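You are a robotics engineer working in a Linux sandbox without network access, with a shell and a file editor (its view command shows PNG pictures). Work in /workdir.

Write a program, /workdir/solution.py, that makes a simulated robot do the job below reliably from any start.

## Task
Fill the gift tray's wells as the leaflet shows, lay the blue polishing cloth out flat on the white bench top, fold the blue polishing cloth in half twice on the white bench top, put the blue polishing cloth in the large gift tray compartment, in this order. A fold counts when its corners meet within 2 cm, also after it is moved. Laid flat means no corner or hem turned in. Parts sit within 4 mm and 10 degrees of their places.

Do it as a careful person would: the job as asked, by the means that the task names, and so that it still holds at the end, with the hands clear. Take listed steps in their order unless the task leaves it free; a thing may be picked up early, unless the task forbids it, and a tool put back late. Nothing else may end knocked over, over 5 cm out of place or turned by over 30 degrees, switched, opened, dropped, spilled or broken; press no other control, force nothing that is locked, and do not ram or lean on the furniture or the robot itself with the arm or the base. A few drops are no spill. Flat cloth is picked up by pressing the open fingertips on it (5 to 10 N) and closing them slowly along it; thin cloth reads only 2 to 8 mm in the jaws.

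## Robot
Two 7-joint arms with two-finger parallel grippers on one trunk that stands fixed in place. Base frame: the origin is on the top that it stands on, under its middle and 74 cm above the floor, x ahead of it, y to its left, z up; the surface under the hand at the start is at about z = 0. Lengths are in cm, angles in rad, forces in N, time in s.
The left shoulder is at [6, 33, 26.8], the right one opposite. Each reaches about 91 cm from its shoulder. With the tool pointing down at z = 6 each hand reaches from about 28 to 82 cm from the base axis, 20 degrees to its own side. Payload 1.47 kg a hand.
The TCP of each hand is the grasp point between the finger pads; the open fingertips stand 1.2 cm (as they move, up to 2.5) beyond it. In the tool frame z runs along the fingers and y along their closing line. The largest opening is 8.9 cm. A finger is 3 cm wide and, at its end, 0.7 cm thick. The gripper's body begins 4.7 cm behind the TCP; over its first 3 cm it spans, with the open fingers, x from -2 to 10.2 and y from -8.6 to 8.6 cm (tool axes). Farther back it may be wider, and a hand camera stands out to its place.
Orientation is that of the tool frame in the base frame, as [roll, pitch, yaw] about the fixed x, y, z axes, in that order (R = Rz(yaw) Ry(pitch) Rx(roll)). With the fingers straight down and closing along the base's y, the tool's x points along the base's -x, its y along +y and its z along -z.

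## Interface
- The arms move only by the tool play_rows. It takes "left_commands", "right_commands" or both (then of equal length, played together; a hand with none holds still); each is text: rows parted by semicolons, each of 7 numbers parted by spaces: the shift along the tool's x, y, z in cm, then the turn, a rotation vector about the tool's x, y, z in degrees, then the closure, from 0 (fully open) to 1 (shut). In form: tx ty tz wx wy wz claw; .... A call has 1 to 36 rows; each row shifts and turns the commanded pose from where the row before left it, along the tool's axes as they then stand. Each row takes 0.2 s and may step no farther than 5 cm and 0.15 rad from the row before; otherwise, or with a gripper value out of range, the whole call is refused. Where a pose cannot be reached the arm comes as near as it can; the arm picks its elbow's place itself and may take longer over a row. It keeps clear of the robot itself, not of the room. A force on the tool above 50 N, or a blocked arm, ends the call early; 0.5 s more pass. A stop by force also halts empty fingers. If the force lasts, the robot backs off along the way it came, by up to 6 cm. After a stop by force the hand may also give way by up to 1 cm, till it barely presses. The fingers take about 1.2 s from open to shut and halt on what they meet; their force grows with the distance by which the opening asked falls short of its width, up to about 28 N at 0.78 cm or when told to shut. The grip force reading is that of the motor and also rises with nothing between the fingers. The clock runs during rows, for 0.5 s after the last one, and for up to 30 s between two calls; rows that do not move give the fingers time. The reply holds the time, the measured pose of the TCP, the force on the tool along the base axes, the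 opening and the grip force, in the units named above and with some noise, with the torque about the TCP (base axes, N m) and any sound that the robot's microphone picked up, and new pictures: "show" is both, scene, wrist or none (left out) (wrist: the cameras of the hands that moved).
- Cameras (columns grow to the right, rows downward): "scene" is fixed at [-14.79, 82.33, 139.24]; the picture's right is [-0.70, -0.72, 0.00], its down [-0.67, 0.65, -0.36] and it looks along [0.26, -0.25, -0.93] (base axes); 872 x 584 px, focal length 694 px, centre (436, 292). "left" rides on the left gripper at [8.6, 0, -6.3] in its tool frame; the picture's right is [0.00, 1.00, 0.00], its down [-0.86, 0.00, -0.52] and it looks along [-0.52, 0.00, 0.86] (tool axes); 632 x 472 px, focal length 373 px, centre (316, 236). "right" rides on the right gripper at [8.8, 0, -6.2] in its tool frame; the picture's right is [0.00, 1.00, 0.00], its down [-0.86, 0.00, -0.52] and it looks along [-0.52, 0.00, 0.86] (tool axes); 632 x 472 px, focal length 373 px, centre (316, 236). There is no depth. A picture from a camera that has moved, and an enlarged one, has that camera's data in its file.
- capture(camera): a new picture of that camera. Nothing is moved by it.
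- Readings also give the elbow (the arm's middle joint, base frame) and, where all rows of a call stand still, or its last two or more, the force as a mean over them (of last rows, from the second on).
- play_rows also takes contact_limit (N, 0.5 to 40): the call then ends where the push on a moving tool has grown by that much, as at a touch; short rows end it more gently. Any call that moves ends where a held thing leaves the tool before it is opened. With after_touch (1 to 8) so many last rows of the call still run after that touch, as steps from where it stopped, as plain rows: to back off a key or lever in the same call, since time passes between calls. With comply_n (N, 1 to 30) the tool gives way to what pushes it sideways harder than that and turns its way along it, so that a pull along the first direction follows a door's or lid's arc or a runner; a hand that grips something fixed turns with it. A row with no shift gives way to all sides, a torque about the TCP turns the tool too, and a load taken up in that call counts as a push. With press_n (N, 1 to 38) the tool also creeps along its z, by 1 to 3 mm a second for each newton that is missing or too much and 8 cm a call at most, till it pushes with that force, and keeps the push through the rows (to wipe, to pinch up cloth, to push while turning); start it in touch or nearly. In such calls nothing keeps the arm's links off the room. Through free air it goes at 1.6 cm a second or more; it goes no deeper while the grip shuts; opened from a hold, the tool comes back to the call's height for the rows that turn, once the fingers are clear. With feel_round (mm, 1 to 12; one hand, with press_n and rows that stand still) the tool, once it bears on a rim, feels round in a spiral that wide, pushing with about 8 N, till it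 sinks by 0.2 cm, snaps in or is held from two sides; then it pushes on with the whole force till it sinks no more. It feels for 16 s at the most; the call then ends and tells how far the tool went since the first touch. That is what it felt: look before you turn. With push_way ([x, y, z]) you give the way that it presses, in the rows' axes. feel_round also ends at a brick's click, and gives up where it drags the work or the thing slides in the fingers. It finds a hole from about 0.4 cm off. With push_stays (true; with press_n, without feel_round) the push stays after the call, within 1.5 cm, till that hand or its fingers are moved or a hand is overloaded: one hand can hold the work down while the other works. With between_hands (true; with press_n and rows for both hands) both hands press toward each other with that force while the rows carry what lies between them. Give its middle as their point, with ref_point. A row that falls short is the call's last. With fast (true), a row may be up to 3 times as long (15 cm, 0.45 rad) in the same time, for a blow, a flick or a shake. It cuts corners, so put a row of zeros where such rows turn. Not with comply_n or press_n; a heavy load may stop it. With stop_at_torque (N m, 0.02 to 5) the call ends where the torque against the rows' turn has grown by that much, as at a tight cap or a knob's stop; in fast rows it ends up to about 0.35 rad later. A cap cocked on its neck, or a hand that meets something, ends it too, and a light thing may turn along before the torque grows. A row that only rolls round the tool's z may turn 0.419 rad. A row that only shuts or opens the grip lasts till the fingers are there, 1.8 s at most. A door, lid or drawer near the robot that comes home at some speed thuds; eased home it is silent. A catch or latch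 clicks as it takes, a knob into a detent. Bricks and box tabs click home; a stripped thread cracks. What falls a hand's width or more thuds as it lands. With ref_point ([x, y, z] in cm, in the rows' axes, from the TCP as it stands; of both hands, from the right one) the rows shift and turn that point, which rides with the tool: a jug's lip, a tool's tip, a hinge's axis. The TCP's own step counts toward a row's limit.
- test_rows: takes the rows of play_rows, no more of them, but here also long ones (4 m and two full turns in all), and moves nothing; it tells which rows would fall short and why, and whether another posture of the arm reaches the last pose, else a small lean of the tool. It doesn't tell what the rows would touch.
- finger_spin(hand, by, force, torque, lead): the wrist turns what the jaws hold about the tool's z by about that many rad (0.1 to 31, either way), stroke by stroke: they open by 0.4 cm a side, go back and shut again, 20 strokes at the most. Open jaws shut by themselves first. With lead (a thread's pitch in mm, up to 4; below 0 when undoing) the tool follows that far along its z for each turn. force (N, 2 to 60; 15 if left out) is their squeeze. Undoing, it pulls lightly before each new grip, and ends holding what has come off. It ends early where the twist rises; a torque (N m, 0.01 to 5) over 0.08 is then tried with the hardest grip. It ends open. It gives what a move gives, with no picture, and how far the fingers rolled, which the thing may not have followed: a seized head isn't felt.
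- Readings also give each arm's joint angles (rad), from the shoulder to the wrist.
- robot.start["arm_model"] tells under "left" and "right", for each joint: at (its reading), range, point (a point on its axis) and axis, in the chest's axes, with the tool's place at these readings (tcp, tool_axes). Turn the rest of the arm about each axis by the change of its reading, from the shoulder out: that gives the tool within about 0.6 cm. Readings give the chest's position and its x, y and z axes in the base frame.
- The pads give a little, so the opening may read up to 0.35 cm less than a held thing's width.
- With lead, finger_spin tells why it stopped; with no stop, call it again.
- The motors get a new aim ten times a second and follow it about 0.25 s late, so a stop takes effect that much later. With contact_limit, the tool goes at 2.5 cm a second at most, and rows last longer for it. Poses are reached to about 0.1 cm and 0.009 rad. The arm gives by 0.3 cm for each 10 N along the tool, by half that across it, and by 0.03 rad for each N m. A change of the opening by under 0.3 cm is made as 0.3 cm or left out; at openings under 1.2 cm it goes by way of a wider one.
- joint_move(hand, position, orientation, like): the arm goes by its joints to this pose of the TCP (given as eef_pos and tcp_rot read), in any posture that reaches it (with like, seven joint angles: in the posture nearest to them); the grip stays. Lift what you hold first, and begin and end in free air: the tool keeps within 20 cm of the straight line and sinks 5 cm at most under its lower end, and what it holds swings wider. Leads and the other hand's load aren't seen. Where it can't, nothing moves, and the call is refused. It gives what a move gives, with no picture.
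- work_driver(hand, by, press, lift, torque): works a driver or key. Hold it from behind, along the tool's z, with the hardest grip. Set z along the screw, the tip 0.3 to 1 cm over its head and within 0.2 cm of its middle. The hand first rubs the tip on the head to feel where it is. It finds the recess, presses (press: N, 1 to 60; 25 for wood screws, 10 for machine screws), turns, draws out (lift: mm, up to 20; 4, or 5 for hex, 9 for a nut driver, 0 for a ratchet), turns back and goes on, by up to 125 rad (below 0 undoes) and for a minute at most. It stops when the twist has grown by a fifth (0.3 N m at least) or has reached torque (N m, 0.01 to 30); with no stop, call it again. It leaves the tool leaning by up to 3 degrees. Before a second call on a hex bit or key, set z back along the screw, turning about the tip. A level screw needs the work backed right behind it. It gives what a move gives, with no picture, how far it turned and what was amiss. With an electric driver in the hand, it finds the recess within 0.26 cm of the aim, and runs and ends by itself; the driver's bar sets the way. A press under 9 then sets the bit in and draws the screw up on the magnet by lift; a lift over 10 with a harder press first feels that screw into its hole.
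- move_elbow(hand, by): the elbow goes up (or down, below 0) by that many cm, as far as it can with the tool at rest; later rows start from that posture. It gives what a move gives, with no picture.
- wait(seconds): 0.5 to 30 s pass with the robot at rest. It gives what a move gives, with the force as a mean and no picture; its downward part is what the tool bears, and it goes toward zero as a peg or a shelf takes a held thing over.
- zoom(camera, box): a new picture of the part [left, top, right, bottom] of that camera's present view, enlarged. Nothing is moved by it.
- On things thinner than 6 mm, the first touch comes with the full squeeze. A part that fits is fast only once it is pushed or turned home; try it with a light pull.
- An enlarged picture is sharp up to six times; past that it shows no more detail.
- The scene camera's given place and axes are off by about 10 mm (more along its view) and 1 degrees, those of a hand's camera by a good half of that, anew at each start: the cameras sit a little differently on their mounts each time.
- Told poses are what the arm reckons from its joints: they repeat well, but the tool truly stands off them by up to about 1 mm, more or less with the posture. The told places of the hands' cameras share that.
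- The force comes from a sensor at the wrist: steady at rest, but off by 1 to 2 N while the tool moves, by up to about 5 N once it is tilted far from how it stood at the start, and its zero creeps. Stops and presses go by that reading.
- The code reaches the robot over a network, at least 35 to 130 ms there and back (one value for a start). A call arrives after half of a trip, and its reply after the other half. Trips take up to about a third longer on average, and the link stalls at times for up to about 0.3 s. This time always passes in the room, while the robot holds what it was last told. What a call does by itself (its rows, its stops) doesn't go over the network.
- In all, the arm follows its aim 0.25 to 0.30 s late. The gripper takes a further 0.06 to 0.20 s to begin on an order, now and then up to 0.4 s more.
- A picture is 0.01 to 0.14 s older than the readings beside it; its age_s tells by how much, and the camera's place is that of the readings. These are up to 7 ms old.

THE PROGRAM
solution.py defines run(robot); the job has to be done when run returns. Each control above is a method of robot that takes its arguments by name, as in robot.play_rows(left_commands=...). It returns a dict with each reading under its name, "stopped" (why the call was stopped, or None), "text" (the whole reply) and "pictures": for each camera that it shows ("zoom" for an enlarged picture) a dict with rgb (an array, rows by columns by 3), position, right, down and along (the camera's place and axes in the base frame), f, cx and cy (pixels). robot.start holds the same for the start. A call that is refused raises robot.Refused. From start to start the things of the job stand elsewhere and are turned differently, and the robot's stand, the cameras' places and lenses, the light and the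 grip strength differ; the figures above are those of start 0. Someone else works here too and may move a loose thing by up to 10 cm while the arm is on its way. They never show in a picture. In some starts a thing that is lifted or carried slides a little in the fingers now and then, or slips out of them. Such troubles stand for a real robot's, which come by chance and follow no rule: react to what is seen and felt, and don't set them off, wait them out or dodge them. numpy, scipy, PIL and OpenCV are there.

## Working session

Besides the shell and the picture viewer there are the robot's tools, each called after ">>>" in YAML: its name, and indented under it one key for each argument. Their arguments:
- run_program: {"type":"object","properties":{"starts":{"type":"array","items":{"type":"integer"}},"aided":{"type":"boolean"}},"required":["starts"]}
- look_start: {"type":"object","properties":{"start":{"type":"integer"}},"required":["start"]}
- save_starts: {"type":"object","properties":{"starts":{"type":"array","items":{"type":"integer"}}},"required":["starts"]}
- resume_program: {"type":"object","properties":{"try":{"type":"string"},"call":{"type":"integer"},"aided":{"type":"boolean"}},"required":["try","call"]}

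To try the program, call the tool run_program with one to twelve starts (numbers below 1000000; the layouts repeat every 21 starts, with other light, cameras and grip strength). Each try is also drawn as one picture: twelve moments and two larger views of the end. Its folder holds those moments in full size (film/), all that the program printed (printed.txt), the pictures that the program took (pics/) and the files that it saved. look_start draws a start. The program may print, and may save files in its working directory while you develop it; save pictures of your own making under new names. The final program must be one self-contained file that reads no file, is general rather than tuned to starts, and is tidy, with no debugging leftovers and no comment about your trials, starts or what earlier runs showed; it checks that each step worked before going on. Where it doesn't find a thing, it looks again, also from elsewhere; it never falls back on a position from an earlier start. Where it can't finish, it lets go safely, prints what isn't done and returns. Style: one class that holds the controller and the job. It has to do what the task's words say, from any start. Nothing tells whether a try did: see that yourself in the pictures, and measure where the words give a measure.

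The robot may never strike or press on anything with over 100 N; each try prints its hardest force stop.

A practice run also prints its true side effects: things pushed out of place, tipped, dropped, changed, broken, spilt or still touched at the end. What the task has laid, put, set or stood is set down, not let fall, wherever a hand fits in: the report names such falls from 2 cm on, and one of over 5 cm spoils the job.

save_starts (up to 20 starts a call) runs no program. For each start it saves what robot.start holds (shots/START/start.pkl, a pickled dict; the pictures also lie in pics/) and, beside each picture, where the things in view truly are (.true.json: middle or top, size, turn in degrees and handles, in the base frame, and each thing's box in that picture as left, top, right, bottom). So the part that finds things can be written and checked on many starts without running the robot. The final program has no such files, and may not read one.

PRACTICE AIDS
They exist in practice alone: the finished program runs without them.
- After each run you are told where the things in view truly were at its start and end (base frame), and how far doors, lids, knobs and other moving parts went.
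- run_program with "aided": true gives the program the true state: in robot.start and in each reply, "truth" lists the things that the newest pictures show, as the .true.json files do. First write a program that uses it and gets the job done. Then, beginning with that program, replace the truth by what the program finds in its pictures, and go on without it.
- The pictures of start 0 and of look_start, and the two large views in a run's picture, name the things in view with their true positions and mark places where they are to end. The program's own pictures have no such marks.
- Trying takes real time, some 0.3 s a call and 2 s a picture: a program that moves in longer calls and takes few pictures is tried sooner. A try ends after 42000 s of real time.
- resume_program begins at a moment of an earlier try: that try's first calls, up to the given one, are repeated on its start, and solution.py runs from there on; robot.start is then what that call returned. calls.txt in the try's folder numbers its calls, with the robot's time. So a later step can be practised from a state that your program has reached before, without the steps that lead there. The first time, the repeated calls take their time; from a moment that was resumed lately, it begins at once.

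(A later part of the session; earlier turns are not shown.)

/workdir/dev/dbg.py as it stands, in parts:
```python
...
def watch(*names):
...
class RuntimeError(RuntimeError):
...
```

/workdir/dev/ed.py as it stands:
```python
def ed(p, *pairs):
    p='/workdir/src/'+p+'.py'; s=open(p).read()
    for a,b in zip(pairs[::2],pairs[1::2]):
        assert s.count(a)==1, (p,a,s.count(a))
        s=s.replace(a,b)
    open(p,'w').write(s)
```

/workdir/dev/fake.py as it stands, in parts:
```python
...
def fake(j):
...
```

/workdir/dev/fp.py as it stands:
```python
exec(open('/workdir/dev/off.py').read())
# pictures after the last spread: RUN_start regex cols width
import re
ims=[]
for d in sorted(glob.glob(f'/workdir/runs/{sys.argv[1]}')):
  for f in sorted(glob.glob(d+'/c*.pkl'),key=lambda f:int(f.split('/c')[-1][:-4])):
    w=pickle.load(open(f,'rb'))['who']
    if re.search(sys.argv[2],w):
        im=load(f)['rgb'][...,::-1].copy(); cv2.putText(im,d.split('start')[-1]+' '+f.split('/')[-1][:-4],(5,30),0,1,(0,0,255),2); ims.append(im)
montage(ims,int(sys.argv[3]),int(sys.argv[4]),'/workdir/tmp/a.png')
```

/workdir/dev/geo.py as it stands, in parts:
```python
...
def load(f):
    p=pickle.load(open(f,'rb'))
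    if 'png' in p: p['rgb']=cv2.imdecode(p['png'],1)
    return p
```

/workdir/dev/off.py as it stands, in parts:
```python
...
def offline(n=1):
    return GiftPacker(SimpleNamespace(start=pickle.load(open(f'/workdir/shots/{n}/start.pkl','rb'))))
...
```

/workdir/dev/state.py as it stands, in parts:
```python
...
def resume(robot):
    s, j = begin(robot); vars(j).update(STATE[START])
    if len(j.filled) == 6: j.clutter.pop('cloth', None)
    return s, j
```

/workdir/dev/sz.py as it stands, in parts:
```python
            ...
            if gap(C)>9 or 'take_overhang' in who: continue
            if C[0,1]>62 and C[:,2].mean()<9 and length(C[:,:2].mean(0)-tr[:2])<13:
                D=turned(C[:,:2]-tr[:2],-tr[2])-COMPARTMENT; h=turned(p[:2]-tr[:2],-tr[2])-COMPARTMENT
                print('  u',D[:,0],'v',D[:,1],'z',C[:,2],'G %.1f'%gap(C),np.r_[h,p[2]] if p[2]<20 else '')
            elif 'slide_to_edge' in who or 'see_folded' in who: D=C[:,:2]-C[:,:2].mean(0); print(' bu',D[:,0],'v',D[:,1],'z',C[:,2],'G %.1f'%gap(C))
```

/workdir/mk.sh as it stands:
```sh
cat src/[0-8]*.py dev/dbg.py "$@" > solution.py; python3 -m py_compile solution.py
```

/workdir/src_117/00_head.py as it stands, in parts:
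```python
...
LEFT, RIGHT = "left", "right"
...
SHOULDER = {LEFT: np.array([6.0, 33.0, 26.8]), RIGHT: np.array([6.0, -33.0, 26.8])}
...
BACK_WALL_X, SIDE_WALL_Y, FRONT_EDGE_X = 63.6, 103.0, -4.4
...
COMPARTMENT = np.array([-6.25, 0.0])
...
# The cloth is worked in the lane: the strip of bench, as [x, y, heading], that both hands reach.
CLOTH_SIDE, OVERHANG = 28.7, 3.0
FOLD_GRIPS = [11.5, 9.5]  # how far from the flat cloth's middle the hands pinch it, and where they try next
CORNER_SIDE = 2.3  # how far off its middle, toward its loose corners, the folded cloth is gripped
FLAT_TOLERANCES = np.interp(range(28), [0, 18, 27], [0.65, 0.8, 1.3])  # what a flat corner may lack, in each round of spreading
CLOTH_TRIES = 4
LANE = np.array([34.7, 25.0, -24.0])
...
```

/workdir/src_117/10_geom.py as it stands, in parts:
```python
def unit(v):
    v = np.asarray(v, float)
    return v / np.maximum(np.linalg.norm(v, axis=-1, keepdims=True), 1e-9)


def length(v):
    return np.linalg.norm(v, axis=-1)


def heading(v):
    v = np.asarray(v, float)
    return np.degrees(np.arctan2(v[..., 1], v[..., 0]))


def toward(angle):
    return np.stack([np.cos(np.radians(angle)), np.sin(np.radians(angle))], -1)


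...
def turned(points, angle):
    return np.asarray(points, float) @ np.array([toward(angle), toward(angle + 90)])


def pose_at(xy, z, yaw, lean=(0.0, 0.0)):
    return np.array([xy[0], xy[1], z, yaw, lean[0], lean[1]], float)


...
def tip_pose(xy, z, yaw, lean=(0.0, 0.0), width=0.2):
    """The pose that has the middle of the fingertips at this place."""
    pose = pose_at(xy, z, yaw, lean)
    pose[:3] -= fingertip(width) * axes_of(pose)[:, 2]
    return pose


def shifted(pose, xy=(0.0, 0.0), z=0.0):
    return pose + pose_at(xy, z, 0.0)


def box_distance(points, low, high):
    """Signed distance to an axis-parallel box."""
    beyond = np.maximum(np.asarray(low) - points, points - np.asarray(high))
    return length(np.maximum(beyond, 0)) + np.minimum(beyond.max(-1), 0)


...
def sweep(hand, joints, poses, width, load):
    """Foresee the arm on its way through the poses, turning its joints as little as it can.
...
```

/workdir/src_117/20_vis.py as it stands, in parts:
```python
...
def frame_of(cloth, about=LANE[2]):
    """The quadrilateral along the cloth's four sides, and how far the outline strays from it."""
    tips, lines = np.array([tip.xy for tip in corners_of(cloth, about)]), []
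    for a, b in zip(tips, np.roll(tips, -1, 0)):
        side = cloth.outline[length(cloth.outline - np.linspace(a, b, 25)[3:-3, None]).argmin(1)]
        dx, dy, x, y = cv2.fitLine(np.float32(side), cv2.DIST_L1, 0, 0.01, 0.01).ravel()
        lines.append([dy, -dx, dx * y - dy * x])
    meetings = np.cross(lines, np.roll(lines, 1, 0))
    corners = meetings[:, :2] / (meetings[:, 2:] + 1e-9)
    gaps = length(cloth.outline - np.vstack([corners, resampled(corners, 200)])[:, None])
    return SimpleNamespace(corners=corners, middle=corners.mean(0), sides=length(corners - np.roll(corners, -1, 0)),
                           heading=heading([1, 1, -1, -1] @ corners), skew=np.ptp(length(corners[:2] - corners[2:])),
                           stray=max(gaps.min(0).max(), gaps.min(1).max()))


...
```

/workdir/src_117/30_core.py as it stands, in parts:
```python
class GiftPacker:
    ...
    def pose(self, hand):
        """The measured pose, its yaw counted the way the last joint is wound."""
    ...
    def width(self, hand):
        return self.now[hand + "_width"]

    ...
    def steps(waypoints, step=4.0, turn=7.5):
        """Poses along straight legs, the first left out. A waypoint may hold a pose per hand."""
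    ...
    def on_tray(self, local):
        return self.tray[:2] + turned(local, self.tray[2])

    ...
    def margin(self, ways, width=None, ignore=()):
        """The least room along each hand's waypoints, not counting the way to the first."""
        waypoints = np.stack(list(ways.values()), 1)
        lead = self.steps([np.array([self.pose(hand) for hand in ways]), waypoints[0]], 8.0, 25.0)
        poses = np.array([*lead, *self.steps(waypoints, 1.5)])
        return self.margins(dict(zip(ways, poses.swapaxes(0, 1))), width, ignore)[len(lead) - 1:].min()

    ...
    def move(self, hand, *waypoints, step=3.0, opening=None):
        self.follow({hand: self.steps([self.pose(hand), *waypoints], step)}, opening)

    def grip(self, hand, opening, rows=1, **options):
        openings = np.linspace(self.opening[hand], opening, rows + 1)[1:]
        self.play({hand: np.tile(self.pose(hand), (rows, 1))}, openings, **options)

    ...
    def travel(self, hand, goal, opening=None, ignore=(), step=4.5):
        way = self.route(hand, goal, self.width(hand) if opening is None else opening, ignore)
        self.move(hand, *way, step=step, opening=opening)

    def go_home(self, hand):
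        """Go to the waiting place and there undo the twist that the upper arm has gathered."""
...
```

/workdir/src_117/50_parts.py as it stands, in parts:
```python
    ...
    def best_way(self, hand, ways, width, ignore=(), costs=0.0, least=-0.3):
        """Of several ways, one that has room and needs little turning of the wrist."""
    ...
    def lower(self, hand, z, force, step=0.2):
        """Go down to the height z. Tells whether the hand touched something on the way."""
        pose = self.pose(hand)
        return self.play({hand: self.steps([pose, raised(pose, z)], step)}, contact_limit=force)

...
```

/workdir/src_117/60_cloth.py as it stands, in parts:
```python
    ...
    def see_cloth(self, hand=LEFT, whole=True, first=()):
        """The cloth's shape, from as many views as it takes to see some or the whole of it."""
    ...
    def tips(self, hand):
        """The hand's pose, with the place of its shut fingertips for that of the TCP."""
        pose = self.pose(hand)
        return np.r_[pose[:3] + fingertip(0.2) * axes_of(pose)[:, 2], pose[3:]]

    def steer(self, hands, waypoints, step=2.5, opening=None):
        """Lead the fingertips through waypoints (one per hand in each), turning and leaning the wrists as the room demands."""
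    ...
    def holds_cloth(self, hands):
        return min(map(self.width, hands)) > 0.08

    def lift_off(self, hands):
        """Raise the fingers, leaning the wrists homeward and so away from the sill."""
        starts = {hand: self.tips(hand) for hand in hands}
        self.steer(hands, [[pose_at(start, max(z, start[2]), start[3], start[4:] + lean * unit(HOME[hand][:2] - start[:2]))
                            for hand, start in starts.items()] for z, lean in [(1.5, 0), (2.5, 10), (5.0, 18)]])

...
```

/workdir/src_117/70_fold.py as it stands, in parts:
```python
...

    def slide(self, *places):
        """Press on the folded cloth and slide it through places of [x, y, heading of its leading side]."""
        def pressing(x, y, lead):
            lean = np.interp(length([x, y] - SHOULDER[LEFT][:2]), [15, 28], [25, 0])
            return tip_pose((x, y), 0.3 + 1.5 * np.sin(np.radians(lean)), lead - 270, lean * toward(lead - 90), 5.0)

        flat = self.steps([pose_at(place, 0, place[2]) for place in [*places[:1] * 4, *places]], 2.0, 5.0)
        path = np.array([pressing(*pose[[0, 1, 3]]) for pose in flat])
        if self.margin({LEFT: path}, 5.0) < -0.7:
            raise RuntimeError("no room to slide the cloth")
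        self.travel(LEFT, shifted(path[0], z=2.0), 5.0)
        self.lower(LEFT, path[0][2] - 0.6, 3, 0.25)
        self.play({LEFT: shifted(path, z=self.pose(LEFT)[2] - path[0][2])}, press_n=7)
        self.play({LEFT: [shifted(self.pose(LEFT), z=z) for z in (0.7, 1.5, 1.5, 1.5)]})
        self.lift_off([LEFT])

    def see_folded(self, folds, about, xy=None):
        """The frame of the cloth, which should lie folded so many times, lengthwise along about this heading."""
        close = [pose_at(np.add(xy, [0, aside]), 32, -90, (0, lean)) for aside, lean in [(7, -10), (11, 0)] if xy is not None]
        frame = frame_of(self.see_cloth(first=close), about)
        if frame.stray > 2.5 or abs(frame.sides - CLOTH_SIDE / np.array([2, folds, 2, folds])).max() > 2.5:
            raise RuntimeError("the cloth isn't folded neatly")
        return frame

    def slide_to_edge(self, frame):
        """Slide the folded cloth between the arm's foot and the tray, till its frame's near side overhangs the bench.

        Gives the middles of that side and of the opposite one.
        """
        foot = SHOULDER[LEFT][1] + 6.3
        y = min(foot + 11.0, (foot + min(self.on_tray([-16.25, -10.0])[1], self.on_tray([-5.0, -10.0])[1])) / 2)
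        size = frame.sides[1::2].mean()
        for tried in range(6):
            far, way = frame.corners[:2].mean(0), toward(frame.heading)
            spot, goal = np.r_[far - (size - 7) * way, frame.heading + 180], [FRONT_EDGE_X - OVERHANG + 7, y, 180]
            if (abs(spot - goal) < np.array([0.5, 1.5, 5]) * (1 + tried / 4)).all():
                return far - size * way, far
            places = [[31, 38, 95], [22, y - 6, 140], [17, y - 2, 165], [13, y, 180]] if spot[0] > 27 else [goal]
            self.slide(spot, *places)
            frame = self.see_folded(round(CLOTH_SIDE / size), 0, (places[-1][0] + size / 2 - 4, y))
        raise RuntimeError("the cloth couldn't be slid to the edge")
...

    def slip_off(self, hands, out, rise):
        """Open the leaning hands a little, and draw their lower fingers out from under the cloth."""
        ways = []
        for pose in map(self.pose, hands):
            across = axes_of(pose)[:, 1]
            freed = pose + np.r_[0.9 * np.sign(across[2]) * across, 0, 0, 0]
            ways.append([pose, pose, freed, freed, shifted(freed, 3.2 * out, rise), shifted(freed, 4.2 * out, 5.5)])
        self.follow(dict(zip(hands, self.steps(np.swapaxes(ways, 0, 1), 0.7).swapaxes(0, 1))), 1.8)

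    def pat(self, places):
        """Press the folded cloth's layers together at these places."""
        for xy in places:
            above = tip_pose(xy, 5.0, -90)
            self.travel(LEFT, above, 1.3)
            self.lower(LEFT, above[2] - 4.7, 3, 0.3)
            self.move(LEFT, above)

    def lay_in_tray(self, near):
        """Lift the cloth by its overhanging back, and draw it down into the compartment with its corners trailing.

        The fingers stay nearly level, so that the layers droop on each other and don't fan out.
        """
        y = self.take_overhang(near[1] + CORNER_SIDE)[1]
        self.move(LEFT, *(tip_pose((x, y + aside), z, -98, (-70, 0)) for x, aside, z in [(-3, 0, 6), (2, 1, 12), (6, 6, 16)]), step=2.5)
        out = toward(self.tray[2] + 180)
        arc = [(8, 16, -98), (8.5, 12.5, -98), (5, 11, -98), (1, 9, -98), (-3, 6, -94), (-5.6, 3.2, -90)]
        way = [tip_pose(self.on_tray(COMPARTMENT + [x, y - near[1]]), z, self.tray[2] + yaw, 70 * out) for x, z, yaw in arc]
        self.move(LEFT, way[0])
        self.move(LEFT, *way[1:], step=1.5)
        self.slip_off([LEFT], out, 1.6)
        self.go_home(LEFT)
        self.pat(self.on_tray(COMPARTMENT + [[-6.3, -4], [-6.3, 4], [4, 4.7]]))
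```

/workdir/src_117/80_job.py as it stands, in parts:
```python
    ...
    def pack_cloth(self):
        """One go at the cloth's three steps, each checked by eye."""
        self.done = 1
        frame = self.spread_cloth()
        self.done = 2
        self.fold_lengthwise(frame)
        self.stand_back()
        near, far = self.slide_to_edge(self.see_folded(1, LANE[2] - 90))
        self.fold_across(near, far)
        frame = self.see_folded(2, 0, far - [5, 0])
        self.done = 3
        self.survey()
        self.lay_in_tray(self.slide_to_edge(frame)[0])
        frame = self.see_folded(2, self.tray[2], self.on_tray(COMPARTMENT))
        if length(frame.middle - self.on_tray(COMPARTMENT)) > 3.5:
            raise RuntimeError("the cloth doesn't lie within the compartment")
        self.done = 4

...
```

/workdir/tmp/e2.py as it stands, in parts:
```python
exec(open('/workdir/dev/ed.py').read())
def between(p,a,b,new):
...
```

View /workdir/tmp/a.png

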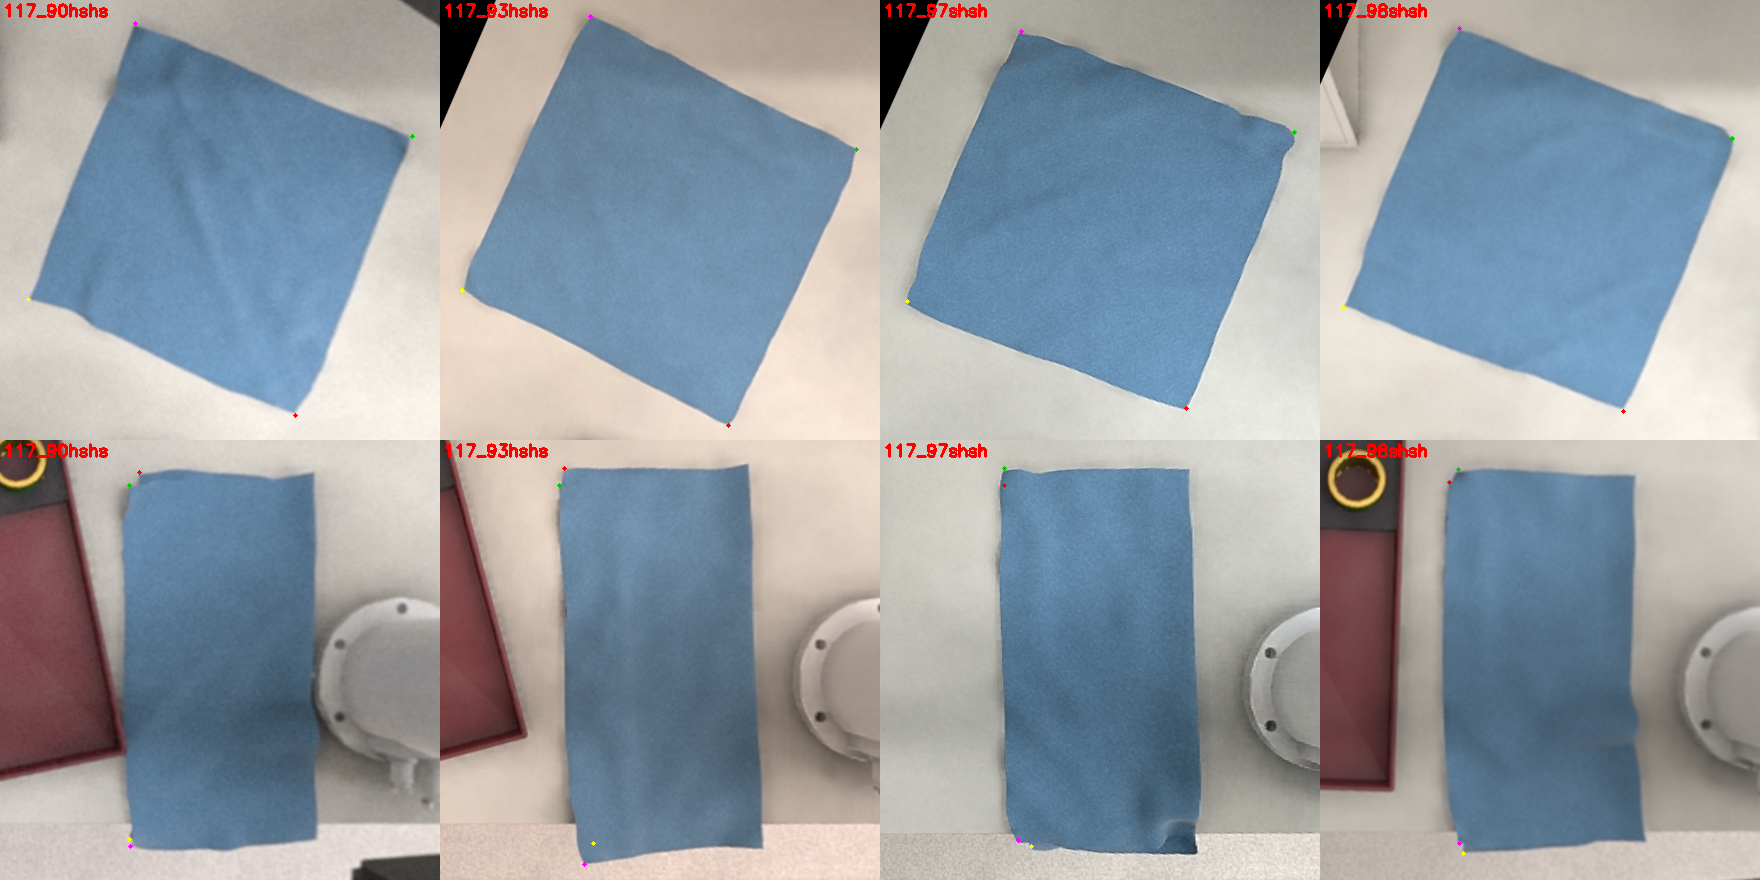

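```bash
cd /workdir && cat dev/ed.py && python3 - <<'E'
s=open('/workdir/src/70_fold.py').read()
a=s.index('    def slide(self'); b=s.index('    def slip_off(')
c=s.index('    def lay_in_tray(')
new='''    def slide(self, *places):
        """Press on the folded cloth and slide it through places of [x, y, its heading]."""
        def pressing(x, y, turn):
            lean = np.interp(length([x, y] - SHOULDER[LEFT][:2]), [15, 28], [25, 0])
            return tip_pose((x, y), 0.3 + 1.5 * np.sin(np.radians(lean)), turn - 90, lean * toward(turn + 90), 5.0)

        flat = self.steps([pose_at(place, 0, place[2] - places[-1][2]) for place in [*places[:1] * 4, *places]], 2.0, 5.0)
        path = np.array([pressing(*pose[[0, 1, 3]]) for pose in flat])
        if self.margin({LEFT: path}, 5.0) < -0.7:
            raise RuntimeError("no room to slide the cloth")
        self.travel(LEFT, shifted(path[0], z=2.0), 5.0)
        self.lower(LEFT, path[0][2] - 0.6, 3, 0.25)
        self.play({LEFT: shifted(path, z=self.pose(LEFT)[2] - path[0][2])}, press_n=7)
        self.play({LEFT: [shifted(self.pose(LEFT), z=z) for z in (0.7, 1.5, 1.5, 1.5)]})
        self.lift_off([LEFT])

    def see_folded(self, folds, about, xy=None):
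        """The frame of the cloth, which should lie folded so many times, lengthwise along about this heading."""
        close = [pose_at(np.add(xy, [0, aside]), 32, -90, (0, lean)) for aside, lean in [(7, -10), (11, 0)] if xy is not None]
        frame = frame_of(self.see_cloth(first=close), about)
        if frame.stray > 2.5 or abs(frame.sides - CLOTH_SIDE / np.array([2, folds, 2, folds])).max() > 2.8:
            raise RuntimeError("the cloth isn't folded neatly")
        return frame

    def passage(self):
        """The y at which the folded cloth passes between the left arm's foot and the tray, to the bench's front edge."""
        foot = SHOULDER[LEFT][1] + 6.3
        return min(foot + 11.0, (foot + self.on_tray([[-16.25, -10.0], [-5.0, -10.0]])[:, 1].min()) / 2)

    def slide_to(self, frame, *places):
        """Slide the folded cloth, by the middle of its near square, through places till it is seen at the last. Gives its frame."""
        size, goal = frame.sides[1::2].mean(), places[-1]
        for tried in range(6):
            spot = np.r_[frame.corners[:2].mean(0) - (size - 7.2) * toward(frame.heading), frame.heading]
            if (abs(spot - goal) < np.array([0.5, 1.5, 5]) * (1 + tried / 4)).all():
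                return frame
            legs = places[:-1] if abs(spot[2] - goal[2]) > 45 else [goal]
            self.slide(spot, *legs)
            frame = self.see_folded(round(CLOTH_SIDE / size), goal[2], (legs[-1][0] + size / 2 - 4, goal[1]))
        raise RuntimeError("the cloth couldn't be slid to the edge")

    def take_overhang(self, xy, way, tries, thickest):
        """Grip the overhanging cloth by its faces, coming from this heading; each try is [aside, z]. Gives the place of the grip."""
        def beside(out, aside, z, lean):
            return tip_pose(xy + turned([out, -aside], way), z, way - 270, lean * toward(way))

        self.travel(LEFT, beside(6.8, 0, 8, 60), 6.0)
        for aside, z in tries:
            self.move(LEFT, beside(6.8, aside, 1.0, 78))
            self.play({LEFT: self.steps([self.pose(LEFT), beside(0, aside, z, 78)], 1.0)}, contact_limit=4)
            self.grip(LEFT, 0.0, 6)
            self.grip(LEFT, 0.0, 2)
            if self.holds_cloth([LEFT]) and self.width(LEFT) < thickest:
                return self.tips(LEFT)[:2]
            self.grip(LEFT, 6.0)
        self.move(LEFT, beside(6.8, 0, 1.0, 78), beside(6.8, 0, 8, 60))
        raise RuntimeError("the overhanging cloth couldn't be gripped")

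    def fold_across(self, strip):
        """Slide the doubled cloth's end over the bench's edge, take it there and lay it on the other end. Gives the new frame."""
        y = self.passage()
        frame = self.slide_to(strip, [31, 38, -85], [22, y - 6, -40], [17, y - 2, -15], [13, y, 0], [FRONT_EDGE_X + 4.2, y, 0])
        end = frame.corners[:2].mean(0) - strip.sides[1::2].mean() * toward(frame.heading)
        start = self.take_overhang((FRONT_EDGE_X - 0.7, end[1] + 2.3), 180, GRIP_TRIES, 0.6)
        change = frame.tips[0] + (start - [end[0], frame.tips[3, 1]]) * [-1, 1] - [0.2, 0.3] - start
        arc = [(0.06, 3.5, -60), (0.24, 8, -35), (0.5, 9.5, -5), (0.8, 7.3, 22), (1, 3.8, 40), (1, 1.6, 45)]
        self.steer([LEFT], [[pose_at(start + share * change, z, -90, (lean, 1.5 * z - 2))] for share, z, lean in arc], 1.8)
        self.slip_off([LEFT], toward(0), 1.0)
        self.pat(frame.corners[0] - [[1.8, 7.2], [1.8, 2.0]])
        return self.see_folded(2, 0, frame.middle + [9, 0])

'''
tail='''    def lay_in_tray(self, packet):
        """Take the folded cloth by its four corners, so that they stay together, and draw it down across the compartment."""
        y = min(self.passage() - 0.6, 48.0)
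        packet = self.slide_to(packet, [18, y, 0], [18, y, 103], [13, y + 2.9, 108], [FRONT_EDGE_X + 4.9, y, 103])
        way = packet.heading + 45
        xy = packet.middle + toward(way) * (FRONT_EDGE_X - 1.3 - packet.middle[0]) / toward(way)[0]
        self.take_overhang(xy, way, GRIP_TRIES, 1.3)
        lift = [(2, 0, 5, 60), (7, 2, 11, 40), (10, 8, 16, 28), (11, 16, 22, 14)]
        self.move(LEFT, *(tip_pose(xy - back * toward(way) + [0, aside], z, way - 270, lean * toward(way - 1.5 * aside))
                          for back, aside, z, lean in lift), step=2.0)
        arc = [(-12, 22, 0), (-12, 18, 5), (-7.5, 15.8, 20), (-2.5, 12.3, 35), (2.6, 7, 45), (5.2, 3.2, 45), (6.6, 1.9, 45)]
        ways = [[tip_pose(self.on_tray(COMPARTMENT) + out * toward(way), z, way - 270, lean * toward(way)) for out, z, lean in arc]
                for way in self.tray[2] + np.array([135, 225])]
        above, *down = self.best_way(LEFT, ways, self.width(LEFT), ["tray"])
        self.move(LEFT, above)
        self.move(LEFT, *down, step=1.5)
        self.slip_off([LEFT], unit(down[-1][4:]), 1.8)
'''
open('/workdir/src/70_fold.py','w').write(s[:a]+new+s[b:c]+tail)
exec(open('/workdir/dev/ed.py').read())
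ed('70_fold','def take_overhang(self, xy, way, tries, thickest):\n        """Grip the overhanging cloth by its faces, coming from this heading; each try is [aside, z]. Gives the place of the grip."""','def take_overhang(self, xy, way, thickest):\n        """Grip by its faces the cloth that overhangs this way, flat enough to clamp all its layers. Gives the place of the grip."""',
 'for aside, z in tries:','for aside, z in [(0, 0.1), (-0.9, -0.6), (0.8, 0.7), (-1.8, 0.1), (-0.4, -0.9)]:','180, GRIP_TRIES, 0.6','180, 0.6','way, GRIP_TRIES, 1.3','way, 1.3')
ed('20_vis','return SimpleNamespace(corners=corners, middle','return SimpleNamespace(corners=corners, tips=tips, middle')
ed('00_head','CLOTH_SIDE, OVERHANG = 28.7, 3.0','CLOTH_SIDE = 28.7','CORNER_SIDE = 2.3  # how far off its middle, toward its loose corners, the folded cloth is gripped\n','')
ed('80_job','''        near, far = self.slide_to_edge(self.see_folded(1, LANE[2] - 90))
        self.fold_across(near, far)
        frame = self.see_folded(2, 0, far - [5, 0])
''','''        frame = self.fold_across(self.see_folded(1, LANE[2] - 90))
''','self.lay_in_tray(self.slide_to_edge(frame)[0])','self.lay_in_tray(frame)')
E
cat > tmp/t13.py <<'E'
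exec(open('/workdir/dev/off.py').read()); exec(open('/workdir/dev/fake.py').read())
J=pickle.load(open('/workdir/tmp/jobs.pkl','rb'))
def fr(m,h): return SimpleNamespace(corners=m+turned([[7.2,7.2],[7.2,-7.2],[-7.2,-7.2],[-7.2,7.2]],h),middle=np.array(m,float),heading=h,sides=np.full(4,14.4))
for s in map(int,sys.argv[1:]):
    j=offline(); vars(j).update(J[s]); j.clutter.pop('cloth',None); fake(j); j.go_home(LEFT); print(s,j.tray)
    sl=j.slide; last=[0]
    def slide(*p): last[0]=p[-1]; sl(*p)
    def seen(*a): j.go_home(LEFT); return fr(last[0][:2],last[0][2])
    j.slide=slide; j.see_folded=seen
    pl=j.play
    def play(paths,*a,**k):
        A=sweep(LEFT,j.now['left_joint angles'],np.array(paths[LEFT]),max(j.width(LEFT),np.max(a[0] if a and a[0] is not None else 0)),[]); C=A.centres
        bench=(box_distance(C,[FRONT_EDGE_X,-99,-3],[70,110,0])-A.radii).min()
        L=np.dstack([turned(C[...,:2]-j.tray[:2],-j.tray[2]),C[...,2]]); rim=min((box_distance(L,a_,b_)-A.radii).min() for a_,b_ in [([-16.25,-10,0],[-15.75,10,2.2]),([-16.25,-10,0],[16,-9.5,2.2]),([-16.25,9.5,0],[16,10,2.2])])
        print('bench %.1f rim %.1f joint %.1f'%(bench,rim,A.room.min()),end=' '); return pl(paths,*a,**k)
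    j.play=play
    try: j.lay_in_tray(fr([14,j.passage()],0))
    except RuntimeError as e: print(e)
E
python3 tmp/t13.py 90 97
```

```text
def ed(p, *pairs):
    p='/workdir/src/'+p+'.py'; s=open(p).read()
    for a,b in zip(pairs[::2],pairs[1::2]):
        assert s.count(a)==1, (p,a,s.count(a))
        s=s.replace(a,b)
    open(p,'w').write(s)
0s _gh>travel m=9.2 [  32   58   24 -135    0    0]
90 [14.45 67.29 12.01]
bench 3.5 rim 5.9 joint 0.2 0s travel>play m=0.2 [  15   46    5 -198   22   -7]
bench -0.2 rim 6.6 joint 0.2 0s slide>slide>lower>play m=0.2 [  15   46    2 -198   22   -7]
bench -0.2 rim 0.8 joint 0.2 0s slide_to>slide>slide>play m=0.2 [ 13  50   2 -90   0  20]
bench 0.5 rim 2.4 joint 2.3 0s slide_to>slide>slide>play m=1.5 [ 13  50   4 -90   0  20]
bench 1.1 rim 2.8 joint 2.3 0s lift_off>steer>play m=2.1 [ 14  50   7 -90  16  28]
bench 6.0 rim 6.8 joint 5.3 0s travel>play m=5.3 [  32   58   24 -135    0    0]
bench 2.4 rim 4.1 joint 2.3 0s travel>play m=2.3 [ 13  50   5 -85  -2  20]
bench -0.2 rim 2.0 joint 2.1 0s slide>slide>lower>play m=0.8 [ 13  50   2 -85  -2  20]
bench -0.2 rim -0.1 joint 1.9 0s slide_to>slide>slide>play m=-0.1 [  0  47   2 -90   0  25]
bench 0.5 rim 0.6 joint 2.0 0s slide_to>slide>slide>play m=0.6 [  0  47   4 -90   0  25]
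bench 1.1 rim 1.2 joint 2.0 0s lift_off>steer>play m=1.2 [  1  47   7 -90  17  31]
bench 5.6 rim 6.0 joint 3.3 0s travel>play m=3.3 [  32   58   24 -135    0    0]
bench 7.9 rim 7.3 joint 5.2 0s travel>play m=5.2 [ -13   55    9 -122  -51   32]
bench 7.3 rim 9.8 joint 10.3 0s take_overhang>play m=9.7 [ -14   55    2 -122  -66   41]
bench 1.6 rim 4.9 joint 10.5 0s lay_in_tray>take_overhang>play m=4.9 [  -8   51    1 -122  -66   41]
bench 1.6 rim 4.9 joint 11.4 0s lay_in_tray>take_overhang>grip>play m=4.9 [  -8   51    1 -122  -66   41]
bench 0.7 rim 4.9 joint 11.4 0s lay_in_tray>take_overhang>grip>play m=4.9 [  -8   51    1 -122  -66   41]
bench 0.7 rim 4.5 joint 5.9 0s lay_in_tray>play m=4.5 [   3   61   24 -122   -8   12]
bench 21.8 rim 19.7 joint 7.1 0s lay_in_tray>play m=7.1 [  18   59   25 -123    0    0]
bench 1.4 rim 1.0 joint 6.1 0s lay_in_tray>play m=-0.8 [   1   71    4 -123  -38   25]
bench 0.9 rim 0.4 joint 14.1 0s lay_in_tray>slip_off>play m=-0.8 [  -2   72   10 -123  -38   25]
0s _gh>travel m=9.2 [  32   58   24 -135    0    0]
97 [22.93 80.47 -4.49]
bench 3.5 rim 15.0 joint 0.5 0s travel>play m=0.5 [  15   50    5 -198   16   -5]
bench -0.2 rim 15.3 joint 0.4 0s slide>slide>lower>play m=0.4 [  15   50    2 -198   16   -5]
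bench -0.2 rim 7.0 joint 0.4 0s slide_to>slide>slide>play m=0.4 [ 13  52   2 -90   0  17]
bench 0.6 rim 7.3 joint 2.4 0s slide_to>slide>slide>play m=2.4 [ 13  52   4 -90   0  17]
bench 1.2 rim 7.5 joint 2.4 0s lift_off>steer>play m=2.4 [ 14  52   7 -90  17  23]
bench 6.1 rim 10.2 joint 5.2 0s travel>play m=5.2 [  32   58   24 -135    0    0]
bench 2.4 rim 8.6 joint 2.4 0s travel>play m=2.4 [ 13  52   5 -85  -1  17]
bench -0.2 rim 7.0 joint 2.2 0s slide>slide>lower>play m=2.2 [ 13  52   2 -85  -1  17]
bench -0.1 rim 7.0 joint 2.2 0s slide_to>slide>slide>play m=2.2 [  0  49   2 -90   0  23]
bench 0.6 rim 10.3 joint 2.4 0s slide_to>slide>slide>play m=2.4 [  0  49   4 -90   0  23]
bench 1.2 rim 9.8 joint 2.4 0s lift_off>steer>play m=2.4 [  1  49   7 -90  17  29]
bench 5.7 rim 10.8 joint 3.6 0s travel>play m=3.6 [  32   58   24 -135    0    0]
bench 7.9 rim 15.5 joint 5.4 0s travel>play m=5.4 [ -13   57    9 -122  -51   32]
bench 7.3 rim 18.3 joint 9.5 0s take_overhang>play m=9.5 [ -14   57    2 -122  -66   41]
bench 1.6 rim 14.0 joint 9.7 0s lay_in_tray>take_overhang>play m=9.7 [  -8   53    1 -122  -66   41]
bench 1.6 rim 14.0 joint 10.6 0s lay_in_tray>take_overhang>grip>play m=10.6 [  -8   53    1 -122  -66   41]
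bench 0.7 rim 14.0 joint 10.6 0s lay_in_tray>take_overhang>grip>play m=10.6 [  -8   53    1 -122  -66   41]
bench 0.7 rim 13.7 joint 6.9 0s lay_in_tray>play m=6.9 [   3   63   24 -122   -8   12]
bench 21.7 rim 19.5 joint 9.2 0s lay_in_tray>play m=4.4 [ 26  89  25 -49   0   0]
bench 1.4 rim 1.0 joint 6.3 0s lay_in_tray>play m=-0.8 [ 10  76   4 -49 -34 -29]
bench 0.9 rim 0.4 joint 5.5 0s lay_in_tray>slip_off>play m=-0.8 [  8  73  10 -49 -34 -29]
```

```bash
cd /workdir && cat > dev/e53.py <<'E'
@guarded
def run(robot):
    s, j = resume(robot); watch('lay_in_tray>move')
    frame = j.see_folded(2, 0, (3, 49))
    j.slide([*frame.middle, 0], [14, frame.middle[1], 0])
    j.lay_in_tray(j.see_folded(2, 0, (16, 49)))
    j.see_folded(2, j.tray[2], j.on_tray(COMPARTMENT))
E
sh mk.sh dev/state.py dev/e53.py; sed -i "s/'slide_to_edge' in who/'slide_to' in who/" dev/sz.py dev/ds.py; sed -i "s/if C\[0,1\]>62 and C\[:,2\].mean()<9/if C[:,2].mean()<9/" dev/sz.py
```

```text
(no output)
```

>>> resume_program:
  try: "105_start81"
  call: 335
  aided: true

```text
start 81: the program ran to its end; ended at 762 s after 52 calls; force stops 0; side effects: none; picture: runs/124_start81/film.png
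truly, at the start (base frame, cm): gift tray middle [14.7, 68.6, 1.1], turned -81.0 degrees; napkin ring middle [48.5, 38.5, 1.4], turned -78.0 degrees; thimble middle [37.7, 27.0, 1.4], turned -66.0 degrees; napkin ring middle [36.2, 68.7, 1.4], turned -73.0 degrees; pill pot middle [38.9, 44.3, 1.6], turned -122.0 degrees; polish phial middle [30.5, 49.9, 2.6], turned -78.0 degrees; brooch mount middle [13.7, 90.0, 1.3], turned -102.0 degrees; blue polishing cloth middle [19.5, 44.7, 1.6], its own corners [[13.7, 49.4, 0.1], [9.6, 43.4, 1.0], [29.2, 41.0, 0.1], [22.7, 53.4, 0.1]], 26% lying open; white bench top top [29.6, 19.2, 0.0], turned -90.0 degrees; large gift tray compartment top [8.5, 67.6, 0.4], turned -81.0 degrees; yellow t-shirt middle [19.9, -7.1, 3.2], its own corners (two of the hem, then the upper outer ends) [[12.0, -7.5, 0.1], [19.2, -6.7, 0.1], [24.8, -16.9, 0.1], [14.4, 0.6, 0.1]], the middle of its top edge [28.3, -9.3, 0.5], 20% lying open
truly, at the end (base frame, cm): gift tray middle [14.7, 68.6, 1.1], turned -81.0 degrees; napkin ring middle [22.2, 63.3, 1.9], turned -77.0 degrees; thimble middle [21.2, 69.6, 1.9], turned -66.0 degrees; napkin ring middle [20.3, 75.9, 1.9], turned -103.0 degrees; pill pot middle [26.3, 76.8, 2.1], turned 179.0 degrees; polish phial middle [27.3, 70.6, 3.1], turned -64.0 degrees; brooch mount middle [28.2, 64.2, 1.8], turned -81.0 degrees; blue polishing cloth middle [8.5, 67.6, 0.8], its own corners [[0.4, 73.2, 0.6], [0.4, 72.9, 0.6], [0.5, 72.9, 1.5], [0.5, 72.8, 1.4]], 26% lying open; white bench top top [29.6, 19.2, 0.0], turned -90.0 degrees; large gift tray compartment top [8.5, 67.6, 0.4], turned -81.0 degrees; yellow t-shirt middle [19.9, -7.1, 3.2], its own corners (two of the hem, then the upper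 outer ends) [[12.0, -7.5, 0.1], [19.2, -6.7, 0.1], [24.8, -16.9, 0.1], [14.4, 0.6, 0.1]], the middle of its top edge [28.3, -9.3, 0.5], 20% lying open; leaflet middle [50.6, 73.0, 13.3], turned -89.0 degrees
```

>>> resume_program:
  try: "105_start85"
  call: 368
  aided: true

```text
start 85: the program ran to its end; ended at 809 s after 52 calls; force stops 0; side effects: none; picture: runs/125_start85/film.png
truly, at the start (base frame, cm): gift tray middle [14.2, 76.0, 1.1], turned -89.0 degrees; napkin ring middle [31.1, 48.4, 1.4], turned -72.0 degrees; thimble middle [28.2, 27.5, 1.4], turned -91.0 degrees; napkin ring middle [28.0, 58.0, 1.4], turned -84.0 degrees; pill pot middle [35.2, 41.5, 1.6], turned -100.0 degrees; polish phial middle [37.7, 49.7, 2.6], turned -80.0 degrees; brooch mount middle [18.0, 93.5, 1.3], turned -98.0 degrees; blue polishing cloth middle [19.5, 44.7, 1.6], its own corners [[13.7, 49.4, 0.1], [9.6, 43.4, 1.0], [29.2, 41.0, 0.1], [22.7, 53.4, 0.1]], 26% lying open; white bench top top [29.6, 19.2, 0.0], turned -90.0 degrees; large gift tray compartment top [8.0, 75.9, 0.4], turned -89.0 degrees; yellow t-shirt middle [19.9, -7.1, 3.2], its own corners (two of the hem, then the upper outer ends) [[12.0, -7.5, 0.1], [19.2, -6.7, 0.1], [24.8, -16.9, 0.1], [14.4, 0.6, 0.1]], the middle of its top edge [28.3, -9.3, 0.5], 20% lying open
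truly, at the end (base frame, cm): gift tray middle [14.3, 76.0, 1.1], turned -89.0 degrees; napkin ring middle [20.8, 82.6, 1.9], turned -74.0 degrees; thimble middle [20.8, 76.2, 1.9], turned -31.0 degrees; napkin ring middle [21.0, 69.7, 1.9], turned -102.0 degrees; pill pot middle [26.9, 82.6, 2.1], turned 170.0 degrees; polish phial middle [27.0, 76.2, 3.1], turned -77.0 degrees; brooch mount middle [27.0, 69.8, 1.8], turned -89.0 degrees; blue polishing cloth middle [8.3, 75.9, 0.8], its own corners [[1.5, 82.5, 0.6], [1.2, 81.6, 0.6], [0.7, 81.9, 1.6], [0.6, 81.5, 1.2]], 26% lying open; white bench top top [29.6, 19.2, 0.0], turned -90.0 degrees; large gift tray compartment top [8.0, 75.9, 0.4], turned -89.0 degrees; yellow t-shirt middle [19.9, -7.1, 3.2], its own corners (two of the hem, then the upper outer ends) [[12.0, -7.5, 0.1], [19.2, -6.7, 0.1], [24.8, -16.9, 0.1], [14.4, 0.6, 0.1]], the middle of its top edge [28.3, -9.3, 0.5], 20% lying open; leaflet middle [52.3, 75.8, 13.3], turned -93.0 degrees
```

```bash
cd /workdir && python3 dev/sz.py 105 '124_*' '125_*'; python3 dev/fp.py '12[45]_*' 'lay_in|run>see_folded' 5 360; grep -h "FRAME\|overhang>grip" runs/12[45]_*/log.txt | cut -c1-200
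```

```text
124_start81 shsh
 bu [-0.2 -0.0 -0.2  0.5] v [ 0.1  0.1  0.0 -0.4] z [ 0.1  0.1  0.8  1.2] G 1.4
 bu [-0.2 -0.1 -0.2  0.6] v [ 0.1  0.1  0.1 -0.4] z [ 0.1  0.1  0.8  1.1] G 1.4
    !! stopped in row 4 (left hand): the held thing left the tool; the commanded pose is now the measured one
 bu [ 0.1 -0.0  0.1 -0.1] v [-0.2  0.0 -0.2  0.2] z [ 0.1  0.1  0.8  1.1] G 1.1
 bu [ 0.4  0.0 -0.1 -0.4] v [-0.2  0.0 -0.2  0.2] z [-1.5 -1.1 -0.4  0.3] G 2.0
 bu [-0.0 -0.0  0.0  0.0] v [-0.1  0.2 -0.2 -0.1] z [ 0.6  0.6  1.4  1.5] G 1.0
125_start85 shsh
 bu [-0.7  0.3 -0.4  0.7] v [-0.0 -0.5  0.6 -0.0] z [ 0.1  0.1  0.7  0.7] G 1.5
 bu [-0.6  0.2 -0.4  0.8] v [-0.0 -0.4  0.6 -0.0] z [ 0.1  0.1  0.7  0.6] G 1.5
    !! stopped in row 4 (left hand): the held thing left the tool; the commanded pose is now the measured one
 bu [ 0.3  0.6 -0.4 -0.4] v [-0.4  0.5 -0.3  0.2] z [ 0.1  0.1  0.7  0.6] G 1.4
 bu [ 0.5  0.6 -0.5 -0.6] v [-0.4  0.5 -0.4  0.2] z [-1.0 -0.6 -0.4 -0.2] G 1.5
 bu [ 0.2  0.5 -0.4 -0.3] v [-0.3  0.6 -0.4  0.0] z [ 0.6  0.6  1.2  1.6] G 1.5
FRAME area 0.26 mid [ 0.14 47.83] h 1 sides [14.31 14.5  14.68 14.7 ] skew 0.1 stray 0.6 blunt [0.6  0.12 0.11 0.49]
FRAME area 0.26 mid [13.8  47.82] h 0 sides [14.52 14.64 14.52 14.64] skew 0.0 stray 0.6 blunt [0.6  0.17 0.   0.49]
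FRAME area 0.26 mid [13.18 50.2 ] h 103 sides [14.62 14.33 14.76 14.81] skew 0.7 stray 0.4 blunt [0.16 0.36 0.07 0.23]
FRAME area 0.26 mid [ 0.63 47.01] h 103 sides [14.39 14.6  14.61 14.77] skew 1.0 stray 0.2 blunt [0.05 0.22 0.11 0.18]
#39 [137s t=736] lay_in_tray>take_overhang>grip l [  -8.15   52.26    0.67 -121.41  -66.4    40.73] z=0.67 F=[-8.7 -0.7  3.9] M=[-17.  -3.   2.] w=0.41,g=27.8 q3,7=-2.4,-1.0
#40 [142s t=737] lay_in_tray>take_overhang>grip l [  -8.15   52.26    0.67 -121.41  -66.4    40.73] z=0.67 F=[-8.7 -0.8  3.6] M=[-18.  -5.   2.] w=0.41,g=27.6 q3,7=-2.4,-1.0
FRAME area 0.27 mid [ 8.86 67.21] h 11 sides [14.81 14.89 14.73 14.57] skew 0.2 stray 0.2 blunt [0.1  0.24 0.19 0.24]
FRAME area 0.26 mid [ 0.12 50.22] h 1 sides [15.09 14.64 14.24 14.65] skew 0.2 stray 1.0 blunt [0.99 0.7  0.13 0.35]
FRAME area 0.26 mid [13.7 50.2] h 1 sides [14.97 14.96 14.46 14.54] skew 0.3 stray 0.8 blunt [0.81 0.63 0.02 0.25]
FRAME area 0.26 mid [13.41 51.34] h 98 sides [15.23 14.99 14.35 14.59] skew 1.5 stray 1.2 blunt [0.18 1.21 0.06 0.12]
FRAME area 0.26 mid [ 0.56 48.22] h 103 sides [14.78 14.97 14.54 14.65] skew 1.6 stray 1.2 blunt [0.07 1.16 0.03 0.06]
#39 [114s t=782] lay_in_tray>take_overhang>grip l [  -8.08   53.58    0.68 -122.29  -65.47   42.22] z=0.68 F=[-6.  -0.4 -0.4] M=[-17. -19.   3.] w=0.37,g=27.6 q3,7=-2.4,-1.0
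#40 [118s t=782] lay_in_tray>take_overhang>grip l [  -8.07   53.58    0.68 -122.29  -65.47   42.22] z=0.68 F=[-6.  -0.3 -0.2] M=[-15. -16.   2.] w=0.37,g=27.6 q3,7=-2.4,-1.0
FRAME area 0.28 mid [ 8.61 75.29] h 7 sides [15.34 14.7  15.29 15.1 ] skew 0.3 stray 0.6 blunt [0.6  0.24 0.08 0.57]
```

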